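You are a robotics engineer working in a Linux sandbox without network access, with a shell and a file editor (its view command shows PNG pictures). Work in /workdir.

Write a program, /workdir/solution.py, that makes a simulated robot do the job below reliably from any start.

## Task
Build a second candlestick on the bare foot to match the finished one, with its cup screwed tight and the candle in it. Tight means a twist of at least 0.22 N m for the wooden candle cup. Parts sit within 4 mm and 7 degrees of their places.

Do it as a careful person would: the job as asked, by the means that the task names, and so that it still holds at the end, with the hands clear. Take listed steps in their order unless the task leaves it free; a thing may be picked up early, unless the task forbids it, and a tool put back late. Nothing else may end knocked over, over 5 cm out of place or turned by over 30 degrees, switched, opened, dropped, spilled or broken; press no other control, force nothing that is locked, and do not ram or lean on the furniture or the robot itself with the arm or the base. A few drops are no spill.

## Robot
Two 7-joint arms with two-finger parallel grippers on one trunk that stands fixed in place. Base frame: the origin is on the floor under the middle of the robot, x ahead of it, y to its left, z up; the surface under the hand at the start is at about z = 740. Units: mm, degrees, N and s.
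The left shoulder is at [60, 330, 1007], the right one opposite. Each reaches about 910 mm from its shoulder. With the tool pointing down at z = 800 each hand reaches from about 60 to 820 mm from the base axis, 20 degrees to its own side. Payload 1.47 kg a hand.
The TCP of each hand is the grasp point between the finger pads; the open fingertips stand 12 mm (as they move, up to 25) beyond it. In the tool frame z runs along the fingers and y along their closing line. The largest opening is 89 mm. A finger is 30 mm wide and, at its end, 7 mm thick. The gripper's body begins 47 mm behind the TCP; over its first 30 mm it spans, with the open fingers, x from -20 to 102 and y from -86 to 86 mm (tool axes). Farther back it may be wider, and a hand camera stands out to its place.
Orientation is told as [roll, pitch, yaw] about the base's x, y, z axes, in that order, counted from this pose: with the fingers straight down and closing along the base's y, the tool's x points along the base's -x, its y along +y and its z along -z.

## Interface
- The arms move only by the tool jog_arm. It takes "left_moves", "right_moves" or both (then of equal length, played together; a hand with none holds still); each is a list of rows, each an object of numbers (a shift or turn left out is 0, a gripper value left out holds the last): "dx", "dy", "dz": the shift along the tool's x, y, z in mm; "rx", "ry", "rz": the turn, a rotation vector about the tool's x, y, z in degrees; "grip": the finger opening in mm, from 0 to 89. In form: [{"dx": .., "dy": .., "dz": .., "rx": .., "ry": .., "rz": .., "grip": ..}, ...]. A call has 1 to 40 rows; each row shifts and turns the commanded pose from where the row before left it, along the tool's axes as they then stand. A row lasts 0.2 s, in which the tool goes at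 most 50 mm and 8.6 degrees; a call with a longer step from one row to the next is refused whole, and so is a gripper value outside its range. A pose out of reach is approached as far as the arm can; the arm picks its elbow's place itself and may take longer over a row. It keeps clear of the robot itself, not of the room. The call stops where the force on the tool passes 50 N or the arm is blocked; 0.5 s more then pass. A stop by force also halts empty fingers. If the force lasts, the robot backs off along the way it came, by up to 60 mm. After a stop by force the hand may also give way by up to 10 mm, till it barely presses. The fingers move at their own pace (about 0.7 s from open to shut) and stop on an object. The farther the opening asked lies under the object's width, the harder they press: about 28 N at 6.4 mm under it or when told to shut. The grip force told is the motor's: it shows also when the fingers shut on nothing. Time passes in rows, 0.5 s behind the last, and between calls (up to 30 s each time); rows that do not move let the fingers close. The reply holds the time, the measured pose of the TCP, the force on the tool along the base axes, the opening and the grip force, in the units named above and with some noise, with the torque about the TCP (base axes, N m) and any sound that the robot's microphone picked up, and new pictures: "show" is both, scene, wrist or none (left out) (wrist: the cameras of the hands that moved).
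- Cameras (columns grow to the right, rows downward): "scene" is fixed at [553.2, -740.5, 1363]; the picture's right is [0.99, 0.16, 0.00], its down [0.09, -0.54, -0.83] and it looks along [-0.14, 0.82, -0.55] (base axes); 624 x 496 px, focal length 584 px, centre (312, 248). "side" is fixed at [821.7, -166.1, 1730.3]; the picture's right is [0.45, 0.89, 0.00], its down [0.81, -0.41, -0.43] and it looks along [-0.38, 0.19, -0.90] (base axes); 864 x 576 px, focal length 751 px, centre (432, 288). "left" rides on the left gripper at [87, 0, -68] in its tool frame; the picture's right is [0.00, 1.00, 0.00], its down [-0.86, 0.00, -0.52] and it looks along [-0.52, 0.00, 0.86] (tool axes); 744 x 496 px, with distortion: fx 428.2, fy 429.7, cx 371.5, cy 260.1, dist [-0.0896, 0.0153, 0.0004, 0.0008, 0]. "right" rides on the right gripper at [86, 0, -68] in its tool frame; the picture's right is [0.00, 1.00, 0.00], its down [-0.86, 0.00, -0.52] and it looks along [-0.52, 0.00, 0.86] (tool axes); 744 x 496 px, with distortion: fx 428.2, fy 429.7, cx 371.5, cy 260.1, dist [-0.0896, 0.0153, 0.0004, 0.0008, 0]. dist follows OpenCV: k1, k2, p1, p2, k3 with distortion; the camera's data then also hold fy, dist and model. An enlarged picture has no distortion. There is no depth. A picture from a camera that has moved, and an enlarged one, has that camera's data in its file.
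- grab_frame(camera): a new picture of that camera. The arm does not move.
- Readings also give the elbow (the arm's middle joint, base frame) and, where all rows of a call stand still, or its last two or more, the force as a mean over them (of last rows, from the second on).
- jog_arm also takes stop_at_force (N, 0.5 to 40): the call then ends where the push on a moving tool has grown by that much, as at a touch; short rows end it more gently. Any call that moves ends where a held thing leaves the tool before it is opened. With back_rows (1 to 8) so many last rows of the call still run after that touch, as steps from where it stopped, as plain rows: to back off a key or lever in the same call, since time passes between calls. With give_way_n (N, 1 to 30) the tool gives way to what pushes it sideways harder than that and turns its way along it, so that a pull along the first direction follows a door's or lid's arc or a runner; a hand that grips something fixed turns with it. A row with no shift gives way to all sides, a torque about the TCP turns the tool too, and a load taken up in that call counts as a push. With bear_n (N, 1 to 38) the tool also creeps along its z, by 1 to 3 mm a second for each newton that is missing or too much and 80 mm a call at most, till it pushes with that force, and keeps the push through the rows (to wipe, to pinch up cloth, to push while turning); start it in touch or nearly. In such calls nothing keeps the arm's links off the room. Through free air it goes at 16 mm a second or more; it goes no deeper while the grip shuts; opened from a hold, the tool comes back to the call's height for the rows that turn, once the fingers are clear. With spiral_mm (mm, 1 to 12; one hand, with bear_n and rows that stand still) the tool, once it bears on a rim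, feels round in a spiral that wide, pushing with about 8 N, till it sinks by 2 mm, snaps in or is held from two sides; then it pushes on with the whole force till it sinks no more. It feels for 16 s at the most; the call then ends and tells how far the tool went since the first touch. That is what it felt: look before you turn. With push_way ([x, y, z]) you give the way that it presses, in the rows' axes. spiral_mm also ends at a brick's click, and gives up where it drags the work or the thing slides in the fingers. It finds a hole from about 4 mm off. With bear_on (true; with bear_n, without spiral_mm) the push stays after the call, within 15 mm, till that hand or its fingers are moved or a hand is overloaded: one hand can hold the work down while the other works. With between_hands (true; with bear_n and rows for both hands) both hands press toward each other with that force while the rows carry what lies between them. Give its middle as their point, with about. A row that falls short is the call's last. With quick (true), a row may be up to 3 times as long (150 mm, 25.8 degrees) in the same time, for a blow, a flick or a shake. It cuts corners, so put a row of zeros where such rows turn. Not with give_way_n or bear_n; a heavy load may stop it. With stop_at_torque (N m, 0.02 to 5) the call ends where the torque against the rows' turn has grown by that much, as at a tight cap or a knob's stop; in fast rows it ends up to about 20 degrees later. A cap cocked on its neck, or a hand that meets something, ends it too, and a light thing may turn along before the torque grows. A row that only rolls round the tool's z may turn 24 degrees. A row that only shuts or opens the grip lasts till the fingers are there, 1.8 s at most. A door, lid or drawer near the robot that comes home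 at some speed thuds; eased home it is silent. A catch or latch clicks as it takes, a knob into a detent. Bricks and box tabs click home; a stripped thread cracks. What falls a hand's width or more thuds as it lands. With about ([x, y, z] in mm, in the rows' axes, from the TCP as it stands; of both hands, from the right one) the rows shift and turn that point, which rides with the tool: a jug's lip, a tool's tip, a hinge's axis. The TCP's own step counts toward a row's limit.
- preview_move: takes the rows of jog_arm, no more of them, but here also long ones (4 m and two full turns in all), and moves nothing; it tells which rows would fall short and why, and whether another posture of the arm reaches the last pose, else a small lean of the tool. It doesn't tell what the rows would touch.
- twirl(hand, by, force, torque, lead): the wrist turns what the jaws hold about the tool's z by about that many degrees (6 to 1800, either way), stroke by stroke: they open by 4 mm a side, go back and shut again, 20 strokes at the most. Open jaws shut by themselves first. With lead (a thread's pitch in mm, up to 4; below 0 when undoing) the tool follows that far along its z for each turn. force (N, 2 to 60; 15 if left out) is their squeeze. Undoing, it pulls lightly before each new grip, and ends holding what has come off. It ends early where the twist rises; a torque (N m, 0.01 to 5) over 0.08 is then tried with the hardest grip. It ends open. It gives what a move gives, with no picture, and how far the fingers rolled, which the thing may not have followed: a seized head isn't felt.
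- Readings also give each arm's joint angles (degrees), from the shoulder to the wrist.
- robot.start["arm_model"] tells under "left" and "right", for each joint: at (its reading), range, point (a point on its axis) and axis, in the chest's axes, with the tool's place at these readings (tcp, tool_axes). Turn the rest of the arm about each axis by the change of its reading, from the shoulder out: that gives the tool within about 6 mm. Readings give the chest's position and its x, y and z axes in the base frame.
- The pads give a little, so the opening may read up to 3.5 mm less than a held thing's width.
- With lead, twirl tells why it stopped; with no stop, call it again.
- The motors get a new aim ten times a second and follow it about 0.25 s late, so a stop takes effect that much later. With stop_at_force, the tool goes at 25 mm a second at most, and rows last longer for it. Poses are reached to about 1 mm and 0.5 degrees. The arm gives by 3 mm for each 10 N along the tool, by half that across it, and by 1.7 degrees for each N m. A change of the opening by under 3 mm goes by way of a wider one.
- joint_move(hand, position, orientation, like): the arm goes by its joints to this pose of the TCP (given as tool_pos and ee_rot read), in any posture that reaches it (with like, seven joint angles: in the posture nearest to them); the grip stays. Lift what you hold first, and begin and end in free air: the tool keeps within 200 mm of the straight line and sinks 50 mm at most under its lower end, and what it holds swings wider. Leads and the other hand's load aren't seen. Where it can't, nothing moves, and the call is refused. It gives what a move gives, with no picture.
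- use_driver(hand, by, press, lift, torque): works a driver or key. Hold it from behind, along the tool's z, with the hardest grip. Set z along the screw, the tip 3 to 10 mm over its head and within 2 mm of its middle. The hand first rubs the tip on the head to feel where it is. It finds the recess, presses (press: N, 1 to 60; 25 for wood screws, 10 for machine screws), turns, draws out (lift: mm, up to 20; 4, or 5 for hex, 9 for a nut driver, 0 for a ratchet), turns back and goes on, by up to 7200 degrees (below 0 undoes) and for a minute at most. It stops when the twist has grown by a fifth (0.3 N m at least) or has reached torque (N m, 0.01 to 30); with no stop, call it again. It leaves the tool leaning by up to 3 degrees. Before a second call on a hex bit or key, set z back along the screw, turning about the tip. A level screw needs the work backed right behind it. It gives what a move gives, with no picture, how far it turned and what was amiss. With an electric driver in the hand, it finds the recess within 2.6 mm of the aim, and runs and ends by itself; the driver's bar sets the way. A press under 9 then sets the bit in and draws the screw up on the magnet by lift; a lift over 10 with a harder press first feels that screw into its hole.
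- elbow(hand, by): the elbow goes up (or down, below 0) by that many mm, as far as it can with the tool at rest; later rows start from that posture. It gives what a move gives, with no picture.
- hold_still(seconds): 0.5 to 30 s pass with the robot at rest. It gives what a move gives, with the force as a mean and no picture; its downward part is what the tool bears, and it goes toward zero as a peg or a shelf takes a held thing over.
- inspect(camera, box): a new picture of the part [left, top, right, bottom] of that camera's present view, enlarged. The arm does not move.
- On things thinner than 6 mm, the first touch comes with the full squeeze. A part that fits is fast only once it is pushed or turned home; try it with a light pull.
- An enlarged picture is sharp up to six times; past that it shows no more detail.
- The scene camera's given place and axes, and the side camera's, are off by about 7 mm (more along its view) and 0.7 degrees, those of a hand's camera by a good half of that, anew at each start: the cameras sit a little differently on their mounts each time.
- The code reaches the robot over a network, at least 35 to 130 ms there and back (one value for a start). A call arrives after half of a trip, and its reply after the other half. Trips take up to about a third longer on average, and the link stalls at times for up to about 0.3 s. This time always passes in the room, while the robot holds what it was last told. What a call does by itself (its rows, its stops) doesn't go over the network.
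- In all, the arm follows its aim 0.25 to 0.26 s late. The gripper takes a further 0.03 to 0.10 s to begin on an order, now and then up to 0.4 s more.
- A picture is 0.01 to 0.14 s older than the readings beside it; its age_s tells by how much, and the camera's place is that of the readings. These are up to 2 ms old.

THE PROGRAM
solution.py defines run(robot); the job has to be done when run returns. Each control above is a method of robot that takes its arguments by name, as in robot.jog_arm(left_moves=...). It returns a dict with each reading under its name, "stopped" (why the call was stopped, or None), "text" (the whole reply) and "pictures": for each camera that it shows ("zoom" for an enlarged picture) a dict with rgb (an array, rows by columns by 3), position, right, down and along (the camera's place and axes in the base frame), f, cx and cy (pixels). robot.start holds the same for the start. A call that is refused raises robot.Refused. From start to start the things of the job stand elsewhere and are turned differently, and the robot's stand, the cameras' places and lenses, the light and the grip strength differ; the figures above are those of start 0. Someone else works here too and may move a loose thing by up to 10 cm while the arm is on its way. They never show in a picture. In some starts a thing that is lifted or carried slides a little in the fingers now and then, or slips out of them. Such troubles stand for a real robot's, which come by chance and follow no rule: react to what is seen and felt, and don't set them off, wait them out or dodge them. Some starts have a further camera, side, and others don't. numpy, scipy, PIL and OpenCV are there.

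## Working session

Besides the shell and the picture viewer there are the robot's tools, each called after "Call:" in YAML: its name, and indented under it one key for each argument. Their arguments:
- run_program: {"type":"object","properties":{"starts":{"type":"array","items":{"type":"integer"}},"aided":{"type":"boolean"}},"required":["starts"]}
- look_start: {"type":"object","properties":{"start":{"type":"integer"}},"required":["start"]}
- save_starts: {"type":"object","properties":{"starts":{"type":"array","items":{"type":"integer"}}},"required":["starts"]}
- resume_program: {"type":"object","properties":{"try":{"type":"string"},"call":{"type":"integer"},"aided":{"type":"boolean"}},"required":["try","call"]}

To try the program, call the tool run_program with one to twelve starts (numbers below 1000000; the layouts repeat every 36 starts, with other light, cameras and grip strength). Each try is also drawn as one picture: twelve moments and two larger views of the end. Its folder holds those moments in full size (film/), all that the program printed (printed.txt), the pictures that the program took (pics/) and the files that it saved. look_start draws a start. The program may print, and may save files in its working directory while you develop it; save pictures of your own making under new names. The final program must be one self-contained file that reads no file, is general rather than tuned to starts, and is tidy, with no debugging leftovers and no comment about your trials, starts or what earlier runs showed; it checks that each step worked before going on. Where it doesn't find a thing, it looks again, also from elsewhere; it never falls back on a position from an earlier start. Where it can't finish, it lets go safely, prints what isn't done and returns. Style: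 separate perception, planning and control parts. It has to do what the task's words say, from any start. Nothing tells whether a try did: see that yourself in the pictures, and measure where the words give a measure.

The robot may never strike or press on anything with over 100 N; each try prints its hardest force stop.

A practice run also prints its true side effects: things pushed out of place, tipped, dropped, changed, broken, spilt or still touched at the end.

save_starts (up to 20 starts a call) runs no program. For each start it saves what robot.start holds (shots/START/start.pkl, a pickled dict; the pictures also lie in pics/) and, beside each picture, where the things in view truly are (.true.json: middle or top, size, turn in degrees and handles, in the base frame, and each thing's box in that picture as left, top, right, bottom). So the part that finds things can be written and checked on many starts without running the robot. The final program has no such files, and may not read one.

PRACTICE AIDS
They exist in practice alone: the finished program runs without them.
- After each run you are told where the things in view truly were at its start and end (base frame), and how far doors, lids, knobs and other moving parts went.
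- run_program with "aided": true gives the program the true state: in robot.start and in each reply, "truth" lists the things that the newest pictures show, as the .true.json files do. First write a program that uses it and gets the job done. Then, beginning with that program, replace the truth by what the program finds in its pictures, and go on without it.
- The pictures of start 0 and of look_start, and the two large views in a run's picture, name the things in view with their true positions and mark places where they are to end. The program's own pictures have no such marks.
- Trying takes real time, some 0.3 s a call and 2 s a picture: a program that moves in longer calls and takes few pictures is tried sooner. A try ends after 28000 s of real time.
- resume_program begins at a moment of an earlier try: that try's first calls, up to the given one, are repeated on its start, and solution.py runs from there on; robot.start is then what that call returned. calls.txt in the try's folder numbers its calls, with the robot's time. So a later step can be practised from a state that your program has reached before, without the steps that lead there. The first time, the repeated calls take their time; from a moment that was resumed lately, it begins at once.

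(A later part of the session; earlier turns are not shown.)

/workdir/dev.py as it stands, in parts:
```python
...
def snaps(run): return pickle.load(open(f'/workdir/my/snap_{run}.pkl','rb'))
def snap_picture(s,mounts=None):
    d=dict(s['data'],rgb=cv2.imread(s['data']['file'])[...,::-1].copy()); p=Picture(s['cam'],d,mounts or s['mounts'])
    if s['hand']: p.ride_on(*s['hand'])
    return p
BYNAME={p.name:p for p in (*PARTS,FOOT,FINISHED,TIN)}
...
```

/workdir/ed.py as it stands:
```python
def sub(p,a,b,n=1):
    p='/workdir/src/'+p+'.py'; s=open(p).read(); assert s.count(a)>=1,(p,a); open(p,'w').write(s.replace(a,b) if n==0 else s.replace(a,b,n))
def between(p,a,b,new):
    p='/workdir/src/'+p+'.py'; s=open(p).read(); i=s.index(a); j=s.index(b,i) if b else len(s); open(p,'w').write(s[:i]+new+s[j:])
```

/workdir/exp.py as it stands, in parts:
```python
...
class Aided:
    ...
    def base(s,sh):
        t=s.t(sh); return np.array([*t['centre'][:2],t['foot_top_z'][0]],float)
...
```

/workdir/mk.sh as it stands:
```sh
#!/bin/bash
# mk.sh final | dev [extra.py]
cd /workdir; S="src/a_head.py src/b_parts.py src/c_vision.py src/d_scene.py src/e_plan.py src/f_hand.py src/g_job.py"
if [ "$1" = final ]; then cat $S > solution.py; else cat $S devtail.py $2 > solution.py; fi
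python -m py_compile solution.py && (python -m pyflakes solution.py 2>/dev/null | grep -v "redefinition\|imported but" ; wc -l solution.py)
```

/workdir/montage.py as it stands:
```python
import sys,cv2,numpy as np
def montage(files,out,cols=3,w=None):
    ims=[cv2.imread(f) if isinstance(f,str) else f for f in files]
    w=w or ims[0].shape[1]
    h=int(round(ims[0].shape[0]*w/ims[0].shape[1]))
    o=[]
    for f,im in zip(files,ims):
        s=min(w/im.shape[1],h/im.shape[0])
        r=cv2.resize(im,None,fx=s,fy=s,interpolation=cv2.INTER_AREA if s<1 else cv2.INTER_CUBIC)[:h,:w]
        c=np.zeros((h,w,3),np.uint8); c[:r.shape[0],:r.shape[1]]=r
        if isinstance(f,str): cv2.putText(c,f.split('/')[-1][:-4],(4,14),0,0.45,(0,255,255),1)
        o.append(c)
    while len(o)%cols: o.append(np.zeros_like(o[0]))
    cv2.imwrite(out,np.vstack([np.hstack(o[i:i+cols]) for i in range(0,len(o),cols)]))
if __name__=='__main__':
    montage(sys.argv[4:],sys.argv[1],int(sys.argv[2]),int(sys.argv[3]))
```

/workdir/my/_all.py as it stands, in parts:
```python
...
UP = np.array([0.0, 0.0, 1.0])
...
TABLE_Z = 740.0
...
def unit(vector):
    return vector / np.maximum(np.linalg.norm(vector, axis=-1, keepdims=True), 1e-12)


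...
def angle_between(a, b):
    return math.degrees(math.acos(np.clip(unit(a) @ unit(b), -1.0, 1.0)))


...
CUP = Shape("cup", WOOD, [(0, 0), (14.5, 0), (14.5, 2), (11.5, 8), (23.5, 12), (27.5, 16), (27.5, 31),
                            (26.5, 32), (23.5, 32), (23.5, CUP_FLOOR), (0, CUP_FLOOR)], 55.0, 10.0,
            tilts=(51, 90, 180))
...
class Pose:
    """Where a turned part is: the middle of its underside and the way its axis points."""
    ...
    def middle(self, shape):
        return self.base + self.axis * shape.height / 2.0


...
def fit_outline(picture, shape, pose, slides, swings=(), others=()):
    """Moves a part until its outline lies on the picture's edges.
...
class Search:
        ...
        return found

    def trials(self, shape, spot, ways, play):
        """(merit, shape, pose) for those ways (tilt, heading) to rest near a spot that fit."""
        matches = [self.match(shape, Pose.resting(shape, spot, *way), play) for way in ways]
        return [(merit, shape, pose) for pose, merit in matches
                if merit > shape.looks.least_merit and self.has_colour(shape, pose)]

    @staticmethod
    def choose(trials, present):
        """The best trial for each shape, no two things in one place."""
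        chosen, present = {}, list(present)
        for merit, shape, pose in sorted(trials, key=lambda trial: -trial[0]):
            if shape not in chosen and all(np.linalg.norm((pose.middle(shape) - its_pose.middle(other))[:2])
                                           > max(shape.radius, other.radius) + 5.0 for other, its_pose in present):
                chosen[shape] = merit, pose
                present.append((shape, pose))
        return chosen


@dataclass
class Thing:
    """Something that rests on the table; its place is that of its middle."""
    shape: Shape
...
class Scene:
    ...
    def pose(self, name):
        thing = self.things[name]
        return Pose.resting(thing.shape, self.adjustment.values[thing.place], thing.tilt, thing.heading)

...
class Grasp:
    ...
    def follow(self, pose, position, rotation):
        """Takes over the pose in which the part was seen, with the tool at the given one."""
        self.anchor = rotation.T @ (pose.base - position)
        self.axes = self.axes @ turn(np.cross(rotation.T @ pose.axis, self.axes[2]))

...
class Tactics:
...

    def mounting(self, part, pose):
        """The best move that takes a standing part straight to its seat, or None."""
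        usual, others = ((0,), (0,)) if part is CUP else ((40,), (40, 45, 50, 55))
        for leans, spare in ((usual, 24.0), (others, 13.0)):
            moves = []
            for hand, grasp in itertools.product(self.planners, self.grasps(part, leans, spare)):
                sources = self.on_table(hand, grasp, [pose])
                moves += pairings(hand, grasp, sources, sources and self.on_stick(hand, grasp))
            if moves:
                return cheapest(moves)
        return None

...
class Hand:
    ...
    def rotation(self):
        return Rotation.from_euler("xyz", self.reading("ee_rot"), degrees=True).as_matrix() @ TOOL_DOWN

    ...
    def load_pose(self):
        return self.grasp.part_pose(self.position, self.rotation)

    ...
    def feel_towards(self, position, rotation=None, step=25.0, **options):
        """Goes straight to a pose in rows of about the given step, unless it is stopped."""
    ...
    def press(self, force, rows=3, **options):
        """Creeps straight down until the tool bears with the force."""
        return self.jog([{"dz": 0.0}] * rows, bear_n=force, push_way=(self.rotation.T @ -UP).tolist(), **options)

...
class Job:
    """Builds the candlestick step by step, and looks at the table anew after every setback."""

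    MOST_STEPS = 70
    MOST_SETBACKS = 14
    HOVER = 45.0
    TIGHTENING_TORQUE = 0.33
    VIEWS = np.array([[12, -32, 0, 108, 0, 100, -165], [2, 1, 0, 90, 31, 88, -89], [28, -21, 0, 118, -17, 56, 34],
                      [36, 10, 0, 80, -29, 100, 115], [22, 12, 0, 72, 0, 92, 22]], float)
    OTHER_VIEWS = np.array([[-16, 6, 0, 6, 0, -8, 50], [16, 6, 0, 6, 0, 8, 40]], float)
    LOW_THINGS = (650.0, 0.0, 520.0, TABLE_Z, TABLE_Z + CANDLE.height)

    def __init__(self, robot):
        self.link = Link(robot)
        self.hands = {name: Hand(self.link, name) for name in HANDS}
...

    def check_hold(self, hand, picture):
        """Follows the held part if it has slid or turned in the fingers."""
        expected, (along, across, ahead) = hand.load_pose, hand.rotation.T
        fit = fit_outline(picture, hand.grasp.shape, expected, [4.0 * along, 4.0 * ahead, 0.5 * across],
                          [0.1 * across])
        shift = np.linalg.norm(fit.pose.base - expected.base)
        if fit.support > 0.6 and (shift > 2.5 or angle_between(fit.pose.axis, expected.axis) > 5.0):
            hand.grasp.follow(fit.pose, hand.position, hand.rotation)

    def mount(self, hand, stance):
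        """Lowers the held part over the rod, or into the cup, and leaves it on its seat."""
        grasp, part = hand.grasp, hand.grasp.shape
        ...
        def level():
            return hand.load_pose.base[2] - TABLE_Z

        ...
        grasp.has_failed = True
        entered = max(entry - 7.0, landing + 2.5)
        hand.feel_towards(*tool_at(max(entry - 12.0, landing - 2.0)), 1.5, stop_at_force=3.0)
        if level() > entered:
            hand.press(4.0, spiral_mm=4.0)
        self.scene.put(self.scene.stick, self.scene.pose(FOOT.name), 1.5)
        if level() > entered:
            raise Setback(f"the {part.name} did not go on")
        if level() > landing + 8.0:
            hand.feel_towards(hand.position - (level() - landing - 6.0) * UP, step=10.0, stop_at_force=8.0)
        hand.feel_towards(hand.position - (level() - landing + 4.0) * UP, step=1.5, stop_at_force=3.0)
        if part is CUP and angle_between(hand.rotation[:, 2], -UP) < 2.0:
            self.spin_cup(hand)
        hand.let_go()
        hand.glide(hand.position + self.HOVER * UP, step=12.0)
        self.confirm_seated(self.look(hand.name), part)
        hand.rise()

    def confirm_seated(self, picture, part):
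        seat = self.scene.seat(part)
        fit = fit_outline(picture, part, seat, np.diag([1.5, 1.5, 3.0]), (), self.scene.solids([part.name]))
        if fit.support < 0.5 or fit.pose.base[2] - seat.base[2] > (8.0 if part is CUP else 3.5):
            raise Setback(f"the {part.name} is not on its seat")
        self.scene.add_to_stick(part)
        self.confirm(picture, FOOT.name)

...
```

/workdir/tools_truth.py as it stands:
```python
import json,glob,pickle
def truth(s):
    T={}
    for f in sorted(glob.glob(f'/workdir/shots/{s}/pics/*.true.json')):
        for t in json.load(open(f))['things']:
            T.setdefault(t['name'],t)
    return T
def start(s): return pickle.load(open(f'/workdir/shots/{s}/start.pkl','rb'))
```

```bash
cd /workdir && cat devtail.py dev.py replay.py ed.py; ls; ls runs | tail -30
```

```text
# ---------------- development tracing (not part of the final program) ----------------
import pickle, time, traceback
np.set_printoptions(precision=1, suppress=True, linewidth=200)
NM={'candlestick foot':FOOT,'boxwood ring':RING,'turned bell':BELL,'long twist':LONG_TWIST,'wooden bead':BEAD,'short twist':SHORT_TWIST,'wooden collar':COLLAR,'small pillar candle':CANDLE,'wooden candle cup':CUP,'finished candlestick':FINISHED,'wood stain tin':TIN}
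class DEV: log=[]; T={}; lines=[]; n=0; job=None; t=0.0
def tr(*a): DEV.lines.append(f'{DEV.n:4d} {DEV.t:6.1f} '+' '.join(str(x) for x in a))
def strip(r): return {k:({c:{a:b for a,b in d.items() if a!='rgb'} for c,d in v.items()} if k=='pictures' else v) for k,v in r.items()}
def take_truth(r):
    for t in r.get('truth') or []:
        if t['name'] in NM: DEV.T[NM[t['name']].name]=t
def true_of(name):
    t=DEV.T.get(name); return f"true {t['centre']} tilt {t.get('tilt')} yaw {t.get('yaw')}" if t else ''
def err_of(name):
    t=DEV.T.get(name); S=DEV.job.scene
    return (S.pose(name).middle(S.things[name].shape)[:2]-t['centre'][:2]) if t and name in S.things else None
def wrap(cls,name,before=None,after=None):
    f=cls.__dict__[name]; static=isinstance(f,staticmethod); g=f.__func__ if static else f
    def w(*a,**k):
        if before: before(*a,**k)
        r=g(*a,**k)
        if after: after(r,*a,**k)
        return r
    setattr(cls,name,staticmethod(w) if static else w)
def after_call(r,link,control,**k):
    DEV.n+=1; DEV.t=r.get('t',DEV.t); DEV.log.append((control,k,strip(r))); take_truth(r)
    h=k.get('hand') or next((h for h in HANDS if h+'_moves' in k),None)
    if not h:
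        if control=='grab_frame': tr('   pic',k['camera'])
        return
    H=DEV.job.hands[h]; rows=k.get(h+'_moves')
    what=control[:5] if rows is None else (f"grip{rows[0]['grip']:.0f}" if 'grip' in rows[0] else f"rz{sum(x['rz'] for x in rows):.0f}" if list(rows[0])==['rz'] else f'jog{len(rows)}')
    o={a[:12]:b for a,b in k.items() if a in('stop_at_force','bear_n','spiral_mm','stop_at_torque')}
    snd=[l for l in r['text'].split('\n') if 'sound' in l.lower() or 'heard' in l.lower()]
    tr('  ',h[0],what,o or '',H.position,'op',H.opening,'F',H.reading('contact_force'),'Tz',H.reading('ft_torque')[2],'J7',H.posture[6],f'lvl {H.load_pose.base[2]-740:.1f}' if H.grasp else '',(r['stopped'] or '')[:75],*snd)
wrap(Link,'call',after=after_call)
wrap(Job,'__init__',after=lambda r,j,robot:(setattr(DEV,'job',j),take_truth(robot.start)))
wrap(Job,'survey',lambda j:tr('SURVEY'),lambda r,j:tr('SURVEYED',[p.name for p in j.scene.built],*(f'{n[:6]}{err_of(n) if err_of(n) is not None else j.scene.pose(n).base[:2]}'+(f'/tilt{t.tilt}' if t.tilt else '') for n,t in j.scene.things.items())))
wrap(Job,'approach',lambda j,h,g,s:tr('APPROACH',g.shape.name,h.name,'lean %.0f'%angle_between(g.tool_pose(s.pose,s.heading)[1][:,2],-UP),'heading',s.heading,s.pose.base,s.top))
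wrap(Job,'mount',lambda j,h,s:tr('MOUNT',h.grasp.shape.name,'heading',s.heading,s.top))
wrap(Job,'set_down',lambda j,h,s:tr('SET DOWN',h.grasp.shape.name,s.pose.base,s.pose.axis))
wrap(Job,'screw_cup',lambda j:tr('SCREW'))
wrap(Job,'confirm',after=lambda r,j,p,n:tr('  CONFIRM',n,'err',err_of(n),true_of(n)))
_fit=fit_outline
def fit_outline(picture,shape,pose,slides,swings=(),others=()):
    f=_fit(picture,shape,pose,slides,swings,others)
    if DEV.job and not DEV.job.scene_is_stale:
        d=f.pose.base-pose.base; H=DEV.job.hands.get(picture.camera)
        held=H and H.grasp and H.grasp.shape is shape
        tr('  HOLD' if held else '  FIT',shape.name,'sup %.2f vis %.2f'%(f.support,f.visible),'shift',H.rotation.T@d if held else d,'swing %.1f'%angle_between(f.pose.axis,pose.axis),*(('expected',pose.middle(shape),'seen',f.pose.middle(shape),true_of(shape.name)) if shape.name!='foot' else ()))
    return f
_Setback_init=Setback.__init__
def _init(s,*a): _Setback_init(s,*a); tr('SETBACK',*a)
Setback.__init__=_init
_run=run
def run(robot):
    t0=time.process_time()
    try: (globals().get('experiment') or _run)(robot)
    except Exception: print(traceback.format_exc()[-1500:]); tr(traceback.format_exc())
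    finally:
        open('trace.txt','w').write('\n'.join(DEV.lines)+'\n'); pickle.dump((strip(robot.start),DEV.log),open('log.pkl','wb'))
        print('END t',DEV.t,'calls',DEV.n,'cpu',round(time.process_time()-t0),'left',DEV.job and DEV.job.remaining())
"""offline helpers: from dev import *"""
import pickle,json,glob,time,os,sys
def _src(*names): return ''.join(open(f'/workdir/src/{f}.py').read() for f in names if os.path.exists(f'/workdir/src/{f}.py'))
open('/workdir/my/_all.py','w').write(_src('a_head','b_parts','c_vision','d_scene','e_plan','f_hand','g_job'))
sys.path.insert(0,'/workdir/my')
from _all import *
from montage import montage
from tools_truth import truth,start
np.set_printoptions(precision=2,suppress=True,linewidth=170)
NM={'candlestick foot':FOOT,'boxwood ring':RING,'turned bell':BELL,'long twist':LONG_TWIST,'wooden bead':BEAD,'short twist':SHORT_TWIST,'wooden collar':COLLAR,'small pillar candle':CANDLE,'wooden candle cup':CUP,'wood stain tin':TIN}
def loadpic(f):
    d=json.load(open(f[:-4]+'.json')); d['rgb']=cv2.imread(f)[...,::-1].copy(); return d
def draw(pic,items,box=None,k=3):
    """items: (shape,pose,colour)"""
    P=[(pic.edges(s,p,(),110)[1],c) for s,p,c in items]
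    if box is None:
        A=np.vstack([p for p,c in P]+[pic.project(items[0][1].base[None])]); m=(A.min(0)+A.max(0))/2; h=max((A.max(0)-A.min(0)).max()*0.65,20); k=200/h; box=(m[0]-h,m[1]-h,m[0]+h,m[1]+h)
    M=np.array([[k,0,-box[0]*k],[0,k,-box[1]*k]],float)
    im=cv2.warpAffine((255*(pic.colours[...,::-1]/255)**0.75*(0.6+0.4*pic.usable[...,None])).astype('u1'),M,(int((box[2]-box[0])*k),int((box[3]-box[1])*k)),flags=cv2.INTER_CUBIC)
    for p,c in P:
        for q in p@M[:,:2].T+M[:,2]: cv2.circle(im,(int(q[0]*16),int(q[1]*16)),14,c,-1,cv2.LINE_AA,4)
    return im
def label(im,t):
    cv2.putText(im,t,(3,14),0,0.5,(0,0,0),3); cv2.putText(im,t,(3,14),0,0.5,(0,255,255),1); return im
def hand_pose(r,h): return np.array(r[h+'_tool_pos']),Rotation.from_euler('xyz',r[h+'_ee_rot'],degrees=True).as_matrix()@TOOL_DOWN,r[h+'_opening']
def survey_data(run):
    """list of (camera,data,hand pose) and truth dict"""
    s=int(run.split('start')[1]); T=truth(s%36); out=[]
    if os.path.exists(f'runs/{run}/log.pkl'):
        for tag,r in pickle.load(open(f'runs/{run}/log.pkl','rb')):
            if tag.startswith(('survey','parked')):
                cam,d=list(r['pictures'].items())[0]; out.append((cam,d,hand_pose(r,cam) if cam in HANDS else None))
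                for t in r['truth']: T[t['name']]=t
    else:
        for f in sorted(glob.glob(f'runs/{run}/pics/*.png')):
            if '/000_' in f: continue
            cam=f[:-4].split('_')[-1]; d=loadpic(f); hp=None
            if cam in HANDS:
                R=np.column_stack([d['right'],d['down'],d['along']])@np.array([[0,1,0],[-.857,0,-.515],[-.515,0,.857]]); hp=(np.array(d['position'])-R@CAMERA_ON_HAND,R,88.6)
            out.append((cam,d,hp))
    return out,T
def pictures(data,mounts):
    P=[]
    for cam,d,hp in data:
        p=Picture(cam,d,mounts); P.append(p)
        if hp: p.ride_on(*hp)
    return P
RUNS=[f'017_start{s}' for s in (2,9,15,17,20,22,31,34)]+[f'018_start{s}' for s in (1,12,19,32)]
def snaps(run): return pickle.load(open(f'/workdir/my/snap_{run}.pkl','rb'))
def snap_picture(s,mounts=None):
    d=dict(s['data'],rgb=cv2.imread(s['data']['file'])[...,::-1].copy()); p=Picture(s['cam'],d,mounts or s['mounts'])
    if s['hand']: p.ride_on(*s['hand'])
    return p
BYNAME={p.name:p for p in (*PARTS,FOOT,FINISHED,TIN)}
def snap_shape(name,s): return candlestick('foot',[BYNAME[b] for b in s['built']]) if name=='foot' and s['built'] else BYNAME[name]
"""python replay.py RUN... : replays a run offline with its own solution.py; saves snapshots of fits and surveys"""
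import sys,glob,pickle,importlib.util,os,copy,cv2,numpy as np,io,contextlib
class Done(BaseException): pass
class Robot:
    class Refused(Exception): pass
    def __init__(s,run):
        s.start,s.log=pickle.load(open(f'/workdir/runs/{run}/log.pkl','rb')); s.i=0
        s.files=[f for f in sorted(glob.glob(f'/workdir/runs/{run}/pics/*.png'),key=lambda f:int(os.path.basename(f).split('_')[0])) if '/000_' not in f]; s.k=0
    def __getattr__(s,name):
        def call(**a):
            if s.i>=len(s.log): raise Done
            c,k,r=s.log[s.i]; s.i+=1; assert c==name,(s.i,c,name)
            r=copy.deepcopy(r)
            for cam,d in r.get('pictures',{}).items():
                d['file']=s.files[s.k]; s.k+=1; assert cam in d['file']; d['rgb']=cv2.imread(d['file'])[...,::-1].copy()
            return r
        return call
def work(run):
    spec=importlib.util.spec_from_file_location('sol',f'/workdir/runs/{run}/solution.py'); M=importlib.util.module_from_spec(spec); sys.modules['sol']=M; spec.loader.exec_module(M)
    R=Robot(run); out=[]; surveys=[]
    look=M.Job.look
    def look2(j,cam):
        p=look(j,cam); d=j.link.readings['pictures'][cam]; H=j.hands.get(cam)
        p.info=dict(cam=cam,data={k:v for k,v in d.items() if k!='rgb'},hand=H and (H.position,H.rotation,H.opening),n=R.i); return p
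    M.Job.look=look2
    fit=M.fit_outline
    def fit2(p,shape,pose,slides,swings=(),others=(),**k):
        f=fit(p,shape,pose,slides,swings,others,**k); J=M.DEV.job
        if not J.scene_is_stale:
            out.append(dict(p.info,caller=sys._getframe(1).f_code.co_name,shape=shape.name,built=[q.name for q in J.scene.built],pose=(pose.base,pose.axis),slides=slides,swings=swings,
              others=[(s.name,q.base,q.axis) for s,q in others],mounts=copy.deepcopy(p.mounts),truth=copy.deepcopy(M.DEV.T.get(shape.name)),fit=(f.pose.base,f.pose.axis,f.support)))
        return f
    M.fit_outline=fit2
    sv=M.Scene.survey
    def sv2(S,pics,wanted,held,*a):
        surveys.append(dict(pics=[p.info for p in pics],wanted=wanted and wanted.name,held=held and held.name,built=[q.name for q in S.built],mounts=copy.deepcopy(S.adjustment.mounts),truth=copy.deepcopy(M.DEV.T),
           things={n:(S.pose(n).base,S.pose(n).axis) for n in S.things},table=S.table))
        return sv(S,pics,wanted,held,*a)
    M.Scene.survey=sv2
    try:
        with contextlib.redirect_stdout(io.StringIO()): M._run(R)
    except (Done,AssertionError) as e: print(run,'diverged',e)
    pickle.dump((out,surveys),open(f'/workdir/my/snap_{run}.pkl','wb')); print(run,len(out),len(surveys))
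if __name__=='__main__':
    from multiprocessing import Pool
    Pool(2,maxtasksperchild=1).map(work,sys.argv[1:],1)
def sub(p,a,b,n=1):
    p='/workdir/src/'+p+'.py'; s=open(p).read(); assert s.count(a)>=1,(p,a); open(p,'w').write(s.replace(a,b) if n==0 else s.replace(a,b,n))
def between(p,a,b,new):
    p='/workdir/src/'+p+'.py'; s=open(p).read(); i=s.index(a); j=s.index(b,i) if b else len(s); open(p,'w').write(s[:i]+new+s[j:])
__pycache__
dev.py
devlib.py
devtail.py
ed.py
exp.py
exp2.py
exp3.py
exp4.py
mk.sh
montage.py
my
pics
replay.py
runs
shots
solution.py
src
start0
t_ba.py
t_dbg.py
t_fit.py
t_off.py
t_over.py
t_plan.py
t_prof.py
t_rect.py
t_res.py
t_res2.py
t_res3.py
t_res4.py
t_search.py
t_view.py
tools_truth.py
x_tight.py
010_start1
011_start1
012_start1
013_start1
014_start0
014_start3
014_start5
014_start6
015_start6
016_start6
017_start15
017_start17
017_start2
017_start20
017_start22
017_start31
017_start34
017_start9
018_start1
018_start12
018_start19
018_start32
019_start12
020_start0
020_start1
020_start29
020_start3
020_start31
020_start5
021_start0
```

```bash
cd /workdir && cat > t_hold.py <<'E'
from dev import *
import sys
runs=sys.argv[1:] or [f'020_start{s}' for s in (0,1,3,5,29,31)]
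for run in runs:
    fits,_=snaps(run)
    for s in fits:
        if s['caller']!='check_hold': continue
        sh=BYNAME[s['shape']]; p=snap_picture(s); R=s['hand'][1]; exp=Pose(*s['pose']); along,across,ahead=R.T
        t=s['truth']; tc=np.array(t['centre'])
        f=fit_outline(p,sh,exp,[4*along,4*ahead,.5*across],[.1*across])
        g=fit_outline(p,sh,exp,[1*along,1*ahead,.5*across],[.02*across])
        ray=unit(exp.middle(sh)-p.eye)
        print(run[4:],f'{sh.name:11s}','exp-true',exp.middle(sh)-tc,'tilt',t.get('tilt'),'| wide',f.pose.middle(sh)-tc,'%.1f sup %.2f'%(angle_between(f.pose.axis,UP),f.support),'| narrow',g.pose.middle(sh)-tc,'%.1f sup %.2f'%(angle_between(g.pose.axis,UP),g.support),'vis %.2f'%f.visible, 'sd',np.sqrt(np.linalg.eigvalsh(f.covariance)))
E
OMP_NUM_THREADS=1 python t_hold.py | cut -c1-230
```

```text
start0 ring        exp-true [-0.08  0.57 -0.52] tilt 1 | wide [-0.14 -0.2   1.23] 0.7 sup 0.93 | narrow [-0.09 -0.07  1.31] 0.5 sup 0.93 vis 0.70 sd [0.37 0.7  2.36]
start0 bell        exp-true [-0.61 -0.14 -0.31] tilt 0 | wide [1.16 1.68 0.  ] 0.5 sup 0.93 | narrow [0.86 1.69 0.01] 0.4 sup 0.91 vis 0.85 sd [0.03 0.11 0.44]
start0 long twist  exp-true [ 0.09 -2.22 -0.53] tilt 0 | wide [ 0.16 -1.61  2.38] 0.3 sup 1.00 | narrow [ 0.1  -2.01  0.59] 0.3 sup 0.92 vis 0.37 sd [0.14 0.24 1.5 ]
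start0 bead        exp-true [0.54 0.13 0.11] tilt 0 | wide [-0.51  0.4   0.55] 0.5 sup 1.00 | narrow [-0.49  0.39  0.55] 0.5 sup 1.00 vis 0.69 sd [0.03 0.15 0.53]
start0 short twist exp-true [-1.42 -0.31  0.42] tilt 0 | wide [1.07 1.6  0.97] 0.4 sup 1.00 | narrow [1.01 1.53 0.93] 0.3 sup 1.00 vis 0.48 sd [0.09 0.25 1.14]
start0 collar      exp-true [ 0.48 -0.55  0.27] tilt 0 | wide [-0.53 -0.42  0.77] 0.2 sup 0.97 | narrow [-0.49 -0.44  0.76] 0.2 sup 0.97 vis 0.70 sd [0.04 0.14 0.73]
start0 cup         exp-true [-0.52 -0.14  0.4 ] tilt 0 | wide [-0.13  0.54  1.42] 1.5 sup 0.89 | narrow [-0.1   0.66  1.51] 1.4 sup 0.89 vis 0.65 sd [0.03 0.07 0.39]
start0 candle      exp-true [-0.28  0.15  0.1 ] tilt 0 | wide [-0.07 -0.87  2.05] 2.0 sup 1.00 | narrow [-0.07 -0.55  1.92] 1.2 sup 1.00 vis 0.47 sd [0.05 0.08 0.52]
start1 ring        exp-true [0.94 0.71 0.18] tilt 0 | wide [1.39 1.04 0.89] 0.8 sup 0.92 | narrow [1.44 0.96 0.91] 0.6 sup 0.92 vis 0.64 sd [0.44 0.76 2.06]
start1 bell        exp-true [-0.24 -0.18 -0.2 ] tilt 0 | wide [-0.24  1.33  0.5 ] 1.1 sup 0.68 | narrow [-1.41 -0.8   0.53] 0.7 sup 0.64 vis 0.87 sd [0.03 0.1  0.38]
start1 long twist  exp-true [-1.11 -0.92  0.2 ] tilt 0 | wide [1.75 1.07 0.2 ] 1.7 sup 0.99 | narrow [1.53 0.98 0.35] 0.8 sup 0.98 vis 0.57 sd [0.11 0.15 0.58]
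start1 bead        exp-true [-0.41  0.43  0.39] tilt 0 | wide [-0.08  0.46  0.47] 0.2 sup 0.97 | narrow [-0.08  0.46  0.47] 0.2 sup 0.97 vis 0.67 sd [0.04 0.14 0.56]
start1 short twist exp-true [-1.22 -1.34  0.17] tilt 0 | wide [1.92 1.21 0.57] 0.8 sup 1.00 | narrow [1.67 1.04 0.71] 0.5 sup 1.00 vis 0.51 sd [0.08 0.24 1.03]
start1 collar      exp-true [-0.33  0.57 -0.18] tilt 0 | wide [-0.4   0.37 -0.28] 0.3 sup 0.99 | narrow [-0.42  0.37 -0.28] 0.3 sup 0.99 vis 0.71 sd [0.03 0.14 0.74]
start1 cup         exp-true [-0.47  0.57 -0.6 ] tilt 1 | wide [-0.23  0.21  0.24] 1.3 sup 0.86 | narrow [ 0.1  -0.08  0.58] 0.8 sup 0.85 vis 0.65 sd [0.04 0.08 0.39]
start1 candle      exp-true [ 0.17  0.21 -0.62] tilt 0 | wide [ 0.77 -1.4  -0.15] 0.6 sup 0.80 | narrow [ 0.8  -1.38 -0.14] 0.4 sup 0.77 vis 0.66 sd [0.05 0.07 0.23]
start3 ring        exp-true [ 0.26  0.24 -0.53] tilt 0 | wide [0.44 0.67 0.03] 0.8 sup 0.89 | narrow [0.48 0.73 0.04] 0.5 sup 0.88 vis 0.72 sd [0.38 0.68 2.19]
start3 bell        exp-true [-0.27 -0.43 -0.47] tilt 1 | wide [-0.2   0.58  0.24] 0.5 sup 0.85 | narrow [-0.1   0.72  0.24] 0.5 sup 0.84 vis 0.84 sd [0.03 0.15 0.4 ]
start3 long twist  exp-true [-0.25  0.49  0.19] tilt 0 | wide [-1.31 -2.2   0.72] 1.0 sup 0.98 | narrow [-1.29 -2.08  0.81] 0.5 sup 0.95 vis 0.48 sd [0.13 0.16 0.66]
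start3 bead        exp-true [-0.59 -0.23 -0.35] tilt 1 | wide [-0.95 -0.07  0.1 ] 0.3 sup 1.00 | narrow [-0.95 -0.07  0.1 ] 0.3 sup 1.00 vis 0.70 sd [0.04 0.14 0.58]
start3 short twist exp-true [-0.79  1.03  0.01] tilt 0 | wide [ 1.13 -0.33  0.69] 1.0 sup 1.00 | narrow [ 1.13 -0.34  0.58] 0.5 sup 1.00 vis 0.51 sd [0.08 0.22 0.98]
start3 collar      exp-true [-0.32 -0.29 -0.6 ] tilt 0 | wide [-0.25  0.08 -0.31] 0.3 sup 0.98 | narrow [-0.25  0.07 -0.31] 0.3 sup 0.98 vis 0.69 sd [0.04 0.15 0.86]
start3 cup         exp-true [-0.18 -0.17 -0.5 ] tilt 0 | wide [-0.04  0.2   0.52] 1.4 sup 0.92 | narrow [0.02 0.27 0.58] 1.4 sup 0.92 vis 0.56 sd [0.03 0.07 0.38]
start3 candle      exp-true [0.31 0.97 0.19] tilt 0 | wide [-1.1  -2.46  0.36] 1.4 sup 0.74 | narrow [-1.06 -2.27  0.46] 0.7 sup 0.74 vis 0.67 sd [0.06 0.07 0.23]
start5 ring        exp-true [-0.13 -0.6  -0.7 ] tilt 1 | wide [ 1.21 -8.89  0.63] 3.1 sup 0.82 | narrow [-0.58 -1.52  0.38] 0.4 sup 0.87 vis 0.71 sd [0.55 0.95 3.16]
start5 bell        exp-true [ 0.05 -0.11 -0.99] tilt 0 | wide [ 1.45 -0.12 -0.  ] 0.3 sup 0.97 | narrow [ 1.45 -0.12 -0.02] 0.3 sup 0.97 vis 0.85 sd [0.03 0.13 0.39]
start5 long twist  exp-true [-0.51  0.32  0.69] tilt 180 | wide [ 0.44 -1.8   0.69] 1.5 sup 0.94 | narrow [ 0.39 -1.65  0.59] 0.6 sup 0.94 vis 0.67 sd [0.1  0.13 0.64]
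start5 long twist  exp-true [-0.2  -0.35  0.33] tilt 180 | wide [ 2.37 -0.14  1.02] 0.7 sup 0.97 | narrow [ 2.19 -0.12  1.11] 0.2 sup 0.97 vis 0.57 sd [0.11 0.15 0.6 ]
start5 bead        exp-true [-0.36 -0.28 -0.31] tilt 0 | wide [-0.98 -0.04  0.02] 0.7 sup 1.00 | narrow [-0.97 -0.02  0.01] 0.6 sup 1.00 vis 0.71 sd [0.03 0.14 0.57]
start5 short twist exp-true [-1.02  1.73 -0.4 ] tilt 1 | wide [ 0.7  -0.21  0.36] 1.3 sup 1.00 | narrow [ 0.73 -0.32  0.17] 0.6 sup 1.00 vis 0.50 sd [0.08 0.24 1.  ]
start5 collar      exp-true [0.35 0.81 0.  ] tilt 0 | wide [-0.83  0.19  0.3 ] 0.3 sup 0.98 | narrow [-0.8   0.22  0.29] 0.3 sup 0.98 vis 0.70 sd [0.03 0.14 0.77]
start5 cup         exp-true [-0.13 -0.36  0.3 ] tilt 0 | wide [ 0.31 -0.38  1.15] 1.6 sup 0.92 | narrow [ 0.51 -0.3   1.31] 1.4 sup 0.92 vis 0.66 sd [0.03 0.07 0.35]
start5 candle      exp-true [-0.66  0.66  0.39] tilt 0 | wide [ 0.33 -1.61  0.95] 0.1 sup 0.83 | narrow [ 1.12 -1.36  0.94] 0.1 sup 0.80 vis 0.67 sd [0.05 0.06 0.22]
start29 ring        exp-true [ 0.45 -0.03 -0.33] tilt 1 | wide [0.88 1.01 1.36] 1.2 sup 0.92 | narrow [0.86 1.2  1.43] 0.9 sup 0.92 vis 0.72 sd [0.45 0.69 2.39]
start29 bell        exp-true [ 0.68 -0.09  0.21] tilt 0 | wide [0.86 0.57 0.57] 0.4 sup 0.85 | narrow [0.86 0.56 0.57] 0.4 sup 0.84 vis 0.82 sd [0.03 0.12 0.44]
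start29 long twist  exp-true [-1.74  1.8  -0.21] tilt 1 | wide [ 0.85 -0.8   0.17] 1.2 sup 0.98 | narrow [ 0.64 -0.58  0.32] 0.5 sup 0.98 vis 0.56 sd [0.11 0.15 0.66]
start29 bead        exp-true [ 0.28  0.17 -0.5 ] tilt 0 | wide [-0.46 -0.46 -0.25] 0.5 sup 1.00 | narrow [-0.41 -0.4  -0.26] 0.4 sup 1.00 vis 0.70 sd [0.04 0.18 0.59]
start29 short twist exp-true [-0.96  0.95 -0.48] tilt 1 | wide [ 0.24 -1.64  0.  ] 1.0 sup 1.00 | narrow [ 0.28 -1.61 -0.1 ] 0.7 sup 1.00 vis 0.51 sd [0.08 0.25 1.15]
start29 collar      exp-true [ 0.56 -0.47  0.12] tilt 1 | wide [-0.79  1.11  0.91] 0.2 sup 0.98 | narrow [-0.63  0.88  0.85] 0.2 sup 0.98 vis 0.69 sd [0.04 0.17 0.9 ]
start29 cup         exp-true [-0.45  0.05 -0.31] tilt 0 | wide [-0.06  0.33  0.24] 0.2 sup 0.86 | narrow [-0.07  0.33  0.24] 0.2 sup 0.86 vis 0.70 sd [0.03 0.12 0.42]
start29 cup         exp-true [ 0.08 -1.03  0.3 ] tilt 1 | wide [ 0.96 -0.41  1.2 ] 1.6 sup 0.94 | narrow [ 1.07 -0.29  1.32] 1.4 sup 0.94 vis 0.64 sd [0.03 0.07 0.39]
start29 candle      exp-true [ 0.18 -0.23  0.28] tilt 0 | wide [1.99 0.94 0.47] 0.6 sup 0.90 | narrow [1.6  1.53 0.46] 0.6 sup 0.80 vis 0.66 sd [0.05 0.06 0.24]
start31 ring        exp-true [ 0.81 -2.16  2.31] tilt 5 | wide [ 2.   -4.22  0.39] 5.1 sup 0.99 | narrow [ 0.17 -2.07 -0.76] 0.9 sup 0.75 vis 0.79 sd [0.4  0.81 2.84]
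start31 bell        exp-true [-2.91  2.14 -0.01] tilt 0 | wide [-0.2  -0.35 -0.19] 0.8 sup 0.86 | narrow [-4.01  3.57  0.91] 1.8 sup 0.72 vis 0.88 sd [0.03 0.12 0.41]
start31 long twist  exp-true [-1.28  1.18  0.38] tilt 0 | wide [ 0.59 -0.84  0.86] 0.5 sup 0.98 | narrow [ 0.47 -0.75  0.91] 0.1 sup 0.98 vis 0.49 sd [0.14 0.15 0.66]
start31 bead        exp-true [-0.33 -0.49  0.45] tilt 1 | wide [-1.32  0.21  1.25] 0.2 sup 1.00 | narrow [-1.3   0.19  1.24] 0.2 sup 1.00 vis 0.70 sd [0.04 0.14 0.57]
start31 short twist exp-true [ 0.03 -1.69  0.04] tilt 1 | wide [ 0.09  1.38 -0.09] 0.7 sup 0.97 | narrow [ 0.19  1.18 -0.03] 0.4 sup 0.93 vis 0.68 sd [0.09 0.15 0.98]
start31 collar      exp-true [ 0.55 -1.   -0.5 ] tilt 0 | wide [ 1.81 -2.26 -2.2 ] 6.9 sup 0.90 | narrow [-0.98  0.25  0.29] 0.3 sup 0.95 vis 0.73 sd [0.04 0.18 0.79]
start31 cup         exp-true [-0.23 -0.29 -1.1 ] tilt 0 | wide [ 0.41 -0.11  0.71] 1.3 sup 0.89 | narrow [-1.59 -0.92 -2.58] 0.4 sup 0.95 vis 0.65 sd [0.03 0.07 0.35]
start31 candle      exp-true [ 0.41 -0.47 -0.29] tilt 0 | wide [0.93 1.14 0.11] 0.5 sup 0.94 | narrow [0.93 1.18 0.09] 0.4 sup 0.94 vis 0.67 sd [0.05 0.06 0.21]
```

```bash
cd /workdir && python - <<'E'
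from ed import *
sub('g_job','TIGHTENING_TORQUE = 0.33','TIGHTENING_TORQUE = 0.38')
between('g_job','    def check_hold','    def mount','''    def check_hold(self, hand, picture):
        """Follows the held part if it has slid or turned in the fingers."""
        expected, (along, across, ahead) = hand.load_pose, hand.rotation.T
        near, far = (fit_outline(picture, hand.grasp.shape, expected, [play * along, play * ahead, 0.5 * across],
                                 [0.025 * play * across]) for play in (1.0, 4.0))
        fit = far if far.support > near.support - 0.02 else near
        shift = np.linalg.norm(fit.pose.base - expected.base)
        if fit.support > 0.6 and (shift > 2.5 or angle_between(fit.pose.axis, expected.axis) > 4.0):
            hand.grasp.follow(fit.pose, hand.position, hand.rotation)

''')
between('g_job','        if level() > landing + 8.0:','        if part is CUP and','''        self.lower(hand, TABLE_Z + landing)
''')
sub('g_job','    def confirm_seated','''    @staticmethod
    def lower(hand, height):
        """Brings the held part down until it rests at a height; works it loose where it binds."""
        def above():
            return hand.load_pose.base[2] - height

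        for force in (5.0, 8.0, 12.0, None):
            if above() < 8.0 or not hand.feel_towards(hand.position - (above() - 6.0) * UP, step=10.0,
                                                      stop_at_force=8.0):
                hand.feel_towards(hand.position - (above() + 4.0) * UP, step=1.5, stop_at_force=3.0)
            if above() < 10.0 or force is None:
                return
            hand.press(force, spiral_mm=2.0)

    def confirm_seated''')
E
./mk.sh dev; grep -n -B3 -A12 "MOUNT bell" runs/020_start5/trace.txt | cut -c1-220 | sed -n 1,5p; awk '/MOUNT bell/{f=1} f{print; n++} n>30{exit}' runs/020_start5/trace.txt | cut -c1-200
```

```text
1806 solution.py
107- 104  166.2    r jog1 {'stop_at_forc': 6.0} [ 633.  -264.   767.3] op 76.0 F [ 0.6 -0.5  1.2] Tz 0.01 J7 -56.1  
108- 105  167.9    r grip0  [ 632.8 -264.3  768. ] op 54.0 F [0.6 0.  0.3] Tz 0.03 J7 -56.2  
109- 106  169.7    r jog6  [ 633.  -262.8  867.7] op 54.0 F [-0.2 -0.7 -0.5] Tz -0.04 J7 -69.3 lvl 99.7 
110: 106  169.7 MOUNT bell heading 350.0 [ 52.1  31.1   0.   79.1 -42.7  56.8 -97.8]
111- 107  170.7    r joint  [ 632.6 -262.9  928.2] op 54.0 F [ 0.2 -0.4  0.4] Tz -0.03 J7 -77.1 lvl 160.2 
 106  169.7 MOUNT bell heading 350.0 [ 52.1  31.1   0.   79.1 -42.7  56.8 -97.8]
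 107  170.7    r joint  [ 632.6 -262.9  928.2] op 54.0 F [ 0.2 -0.4  0.4] Tz -0.03 J7 -77.1 lvl 160.2 
 108  171.8    r joint  [645. -61. 967.] op 54.0 F [ 0.6 -0.7  0.2] Tz -0.03 J7 -87.4 lvl 199.0 
 109  173.0    r joint  [ 573.1  143.4 1002.4] op 54.0 F [ 0.5 -0.9 -0.4] Tz 0.02 J7 -97.5 lvl 234.4 
 110  173.9    r jog1  [569.8 145.2 981.3] op 54.0 F [ 0.2 -0.2  0. ] Tz -0.01 J7 -95.5 lvl 213.3 
 111  174.7    r jog1  [572.1 145.6 981.6] op 54.0 F [ 0.1  0.3 -0.1] Tz 0.02 J7 -95.8 lvl 213.6 
 113  175.7    pic right
 113  175.7   HOLD bell sup 0.97 vis 0.85 shift [-1.7  0.2  0.2] swing 0.3 expected [576.1 144.9 964. ] seen [577.5 144.9 965. ] true [576.0, 145.0, 965.0] tilt 0 yaw 152.0
 113  175.7   FIT foot sup 1.00 vis 0.18 shift [ 0.8  0.2 -0.6] swing 0.0
 113  175.7   CONFIRM foot err [0.8 0.2] true [575.0, 144.0, 840.0] tilt 0 yaw 7.0
 114  177.1    r jog1 {'stop_at_forc': 4.0} [571.9 144.  970.3] op 54.0 F [ 0.3 -0.1  0. ] Tz 0.02 J7 -94.6 lvl 202.3 
 115  177.9    r jog1 {'stop_at_forc': 4.0} [571.8 145.8 971. ] op 54.0 F [ 0.9  0.2 -0.4] Tz 0.04 J7 -94.6 lvl 203.0 
 116  178.7    r jog1 {'stop_at_forc': 4.0} [571.4 144.6 969.6] op 54.0 F [1.4 0.2 0.9] Tz 0.0 J7 -94.5 lvl 201.6 
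 117  179.4    r jog1 {'stop_at_forc': 4.0} [571.5 144.7 970.6] op 54.0 F [ 0.8 -0.3  0. ] Tz 0.01 J7 -94.6 lvl 202.6 
 118  182.2    r jog11 {'stop_at_forc': 3.0} [572.  144.5 956. ] op 54.0 F [-0.2 -0.5  0.4] Tz 0.01 J7 -93.2 lvl 188.0 
 119  183.4    r jog16 {'stop_at_forc': 8.0} [572.3 145.1 954.2] op 54.0 F [-2.2 -0.1 -1.3] Tz -0.04 J7 -93.1 lvl 186.2 stopped in row 2 (right hand): the force on the tool changed by as much as 
 120  184.8    r jog40 {'stop_at_forc': 3.0} [572.2 144.7 953.9] op 54.0 F [-1.7 -0.2 -1.6] Tz -0.02 J7 -93.0 lvl 185.9 stopped in row 3 (right hand): the force on the tool changed by as much as 
 121  185.7    r grip64  [572.9 144.3 954. ] op 63.8 F [-0.2  0.   0.3] Tz 0.03 J7 -93.1   heard: thud
 122  187.3    r jog4  [572.5 145.  998.4] op 63.8 F [-0.8 -0.7 -0.6] Tz -0.01 J7 -97.3  
 124  188.4    pic right
 124  188.4   FIT bell sup 0.00 vis 0.00 shift [0. 0. 0.] swing 0.0 expected [575.8 144.2 780. ] seen [575.8 144.2 780. ] true [575.0, 144.0, 780.0] tilt 0 yaw 158.0
 124  188.4 SETBACK the bell is not on its seat
 124  188.4 SURVEY
 125  189.4    l grip37  [ 323.6  453.4 1093. ] op 37.1 F [ 0.4 -0.1  1. ] Tz 0.0 J7 -118.6  
 126  190.4    r grip74  [572.7 144.8 998.5] op 73.9 F [ 0.1 -0.8  0.2] Tz 0.01 J7 -97.3  
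 127  191.2    r jog1  [ 572.7  145.  1002.8] op 73.9 F [-0.6  0.3  0.1] Tz 0.02 J7 -97.7  
 128  192.6    r joint  [ 608.7 -163.6 1071.8] op 73.9 F [-0.1  0.   0.5] Tz 0.05 J7 -105.7  
 129  193.8    r joint  [ 487.4 -380.4 1100. ] op 73.9 F [-0.1 -0.1 -0.1] Tz 0.01 J7 -112.7  
 130  195.2    r joint  [ 323.7 -453.7 1093.7] op 73.9 F [0.4 0.4 0.2] Tz -0.01 J7 -119.1  
 131  195.2    pic scene
 132  195.2    pic side
```

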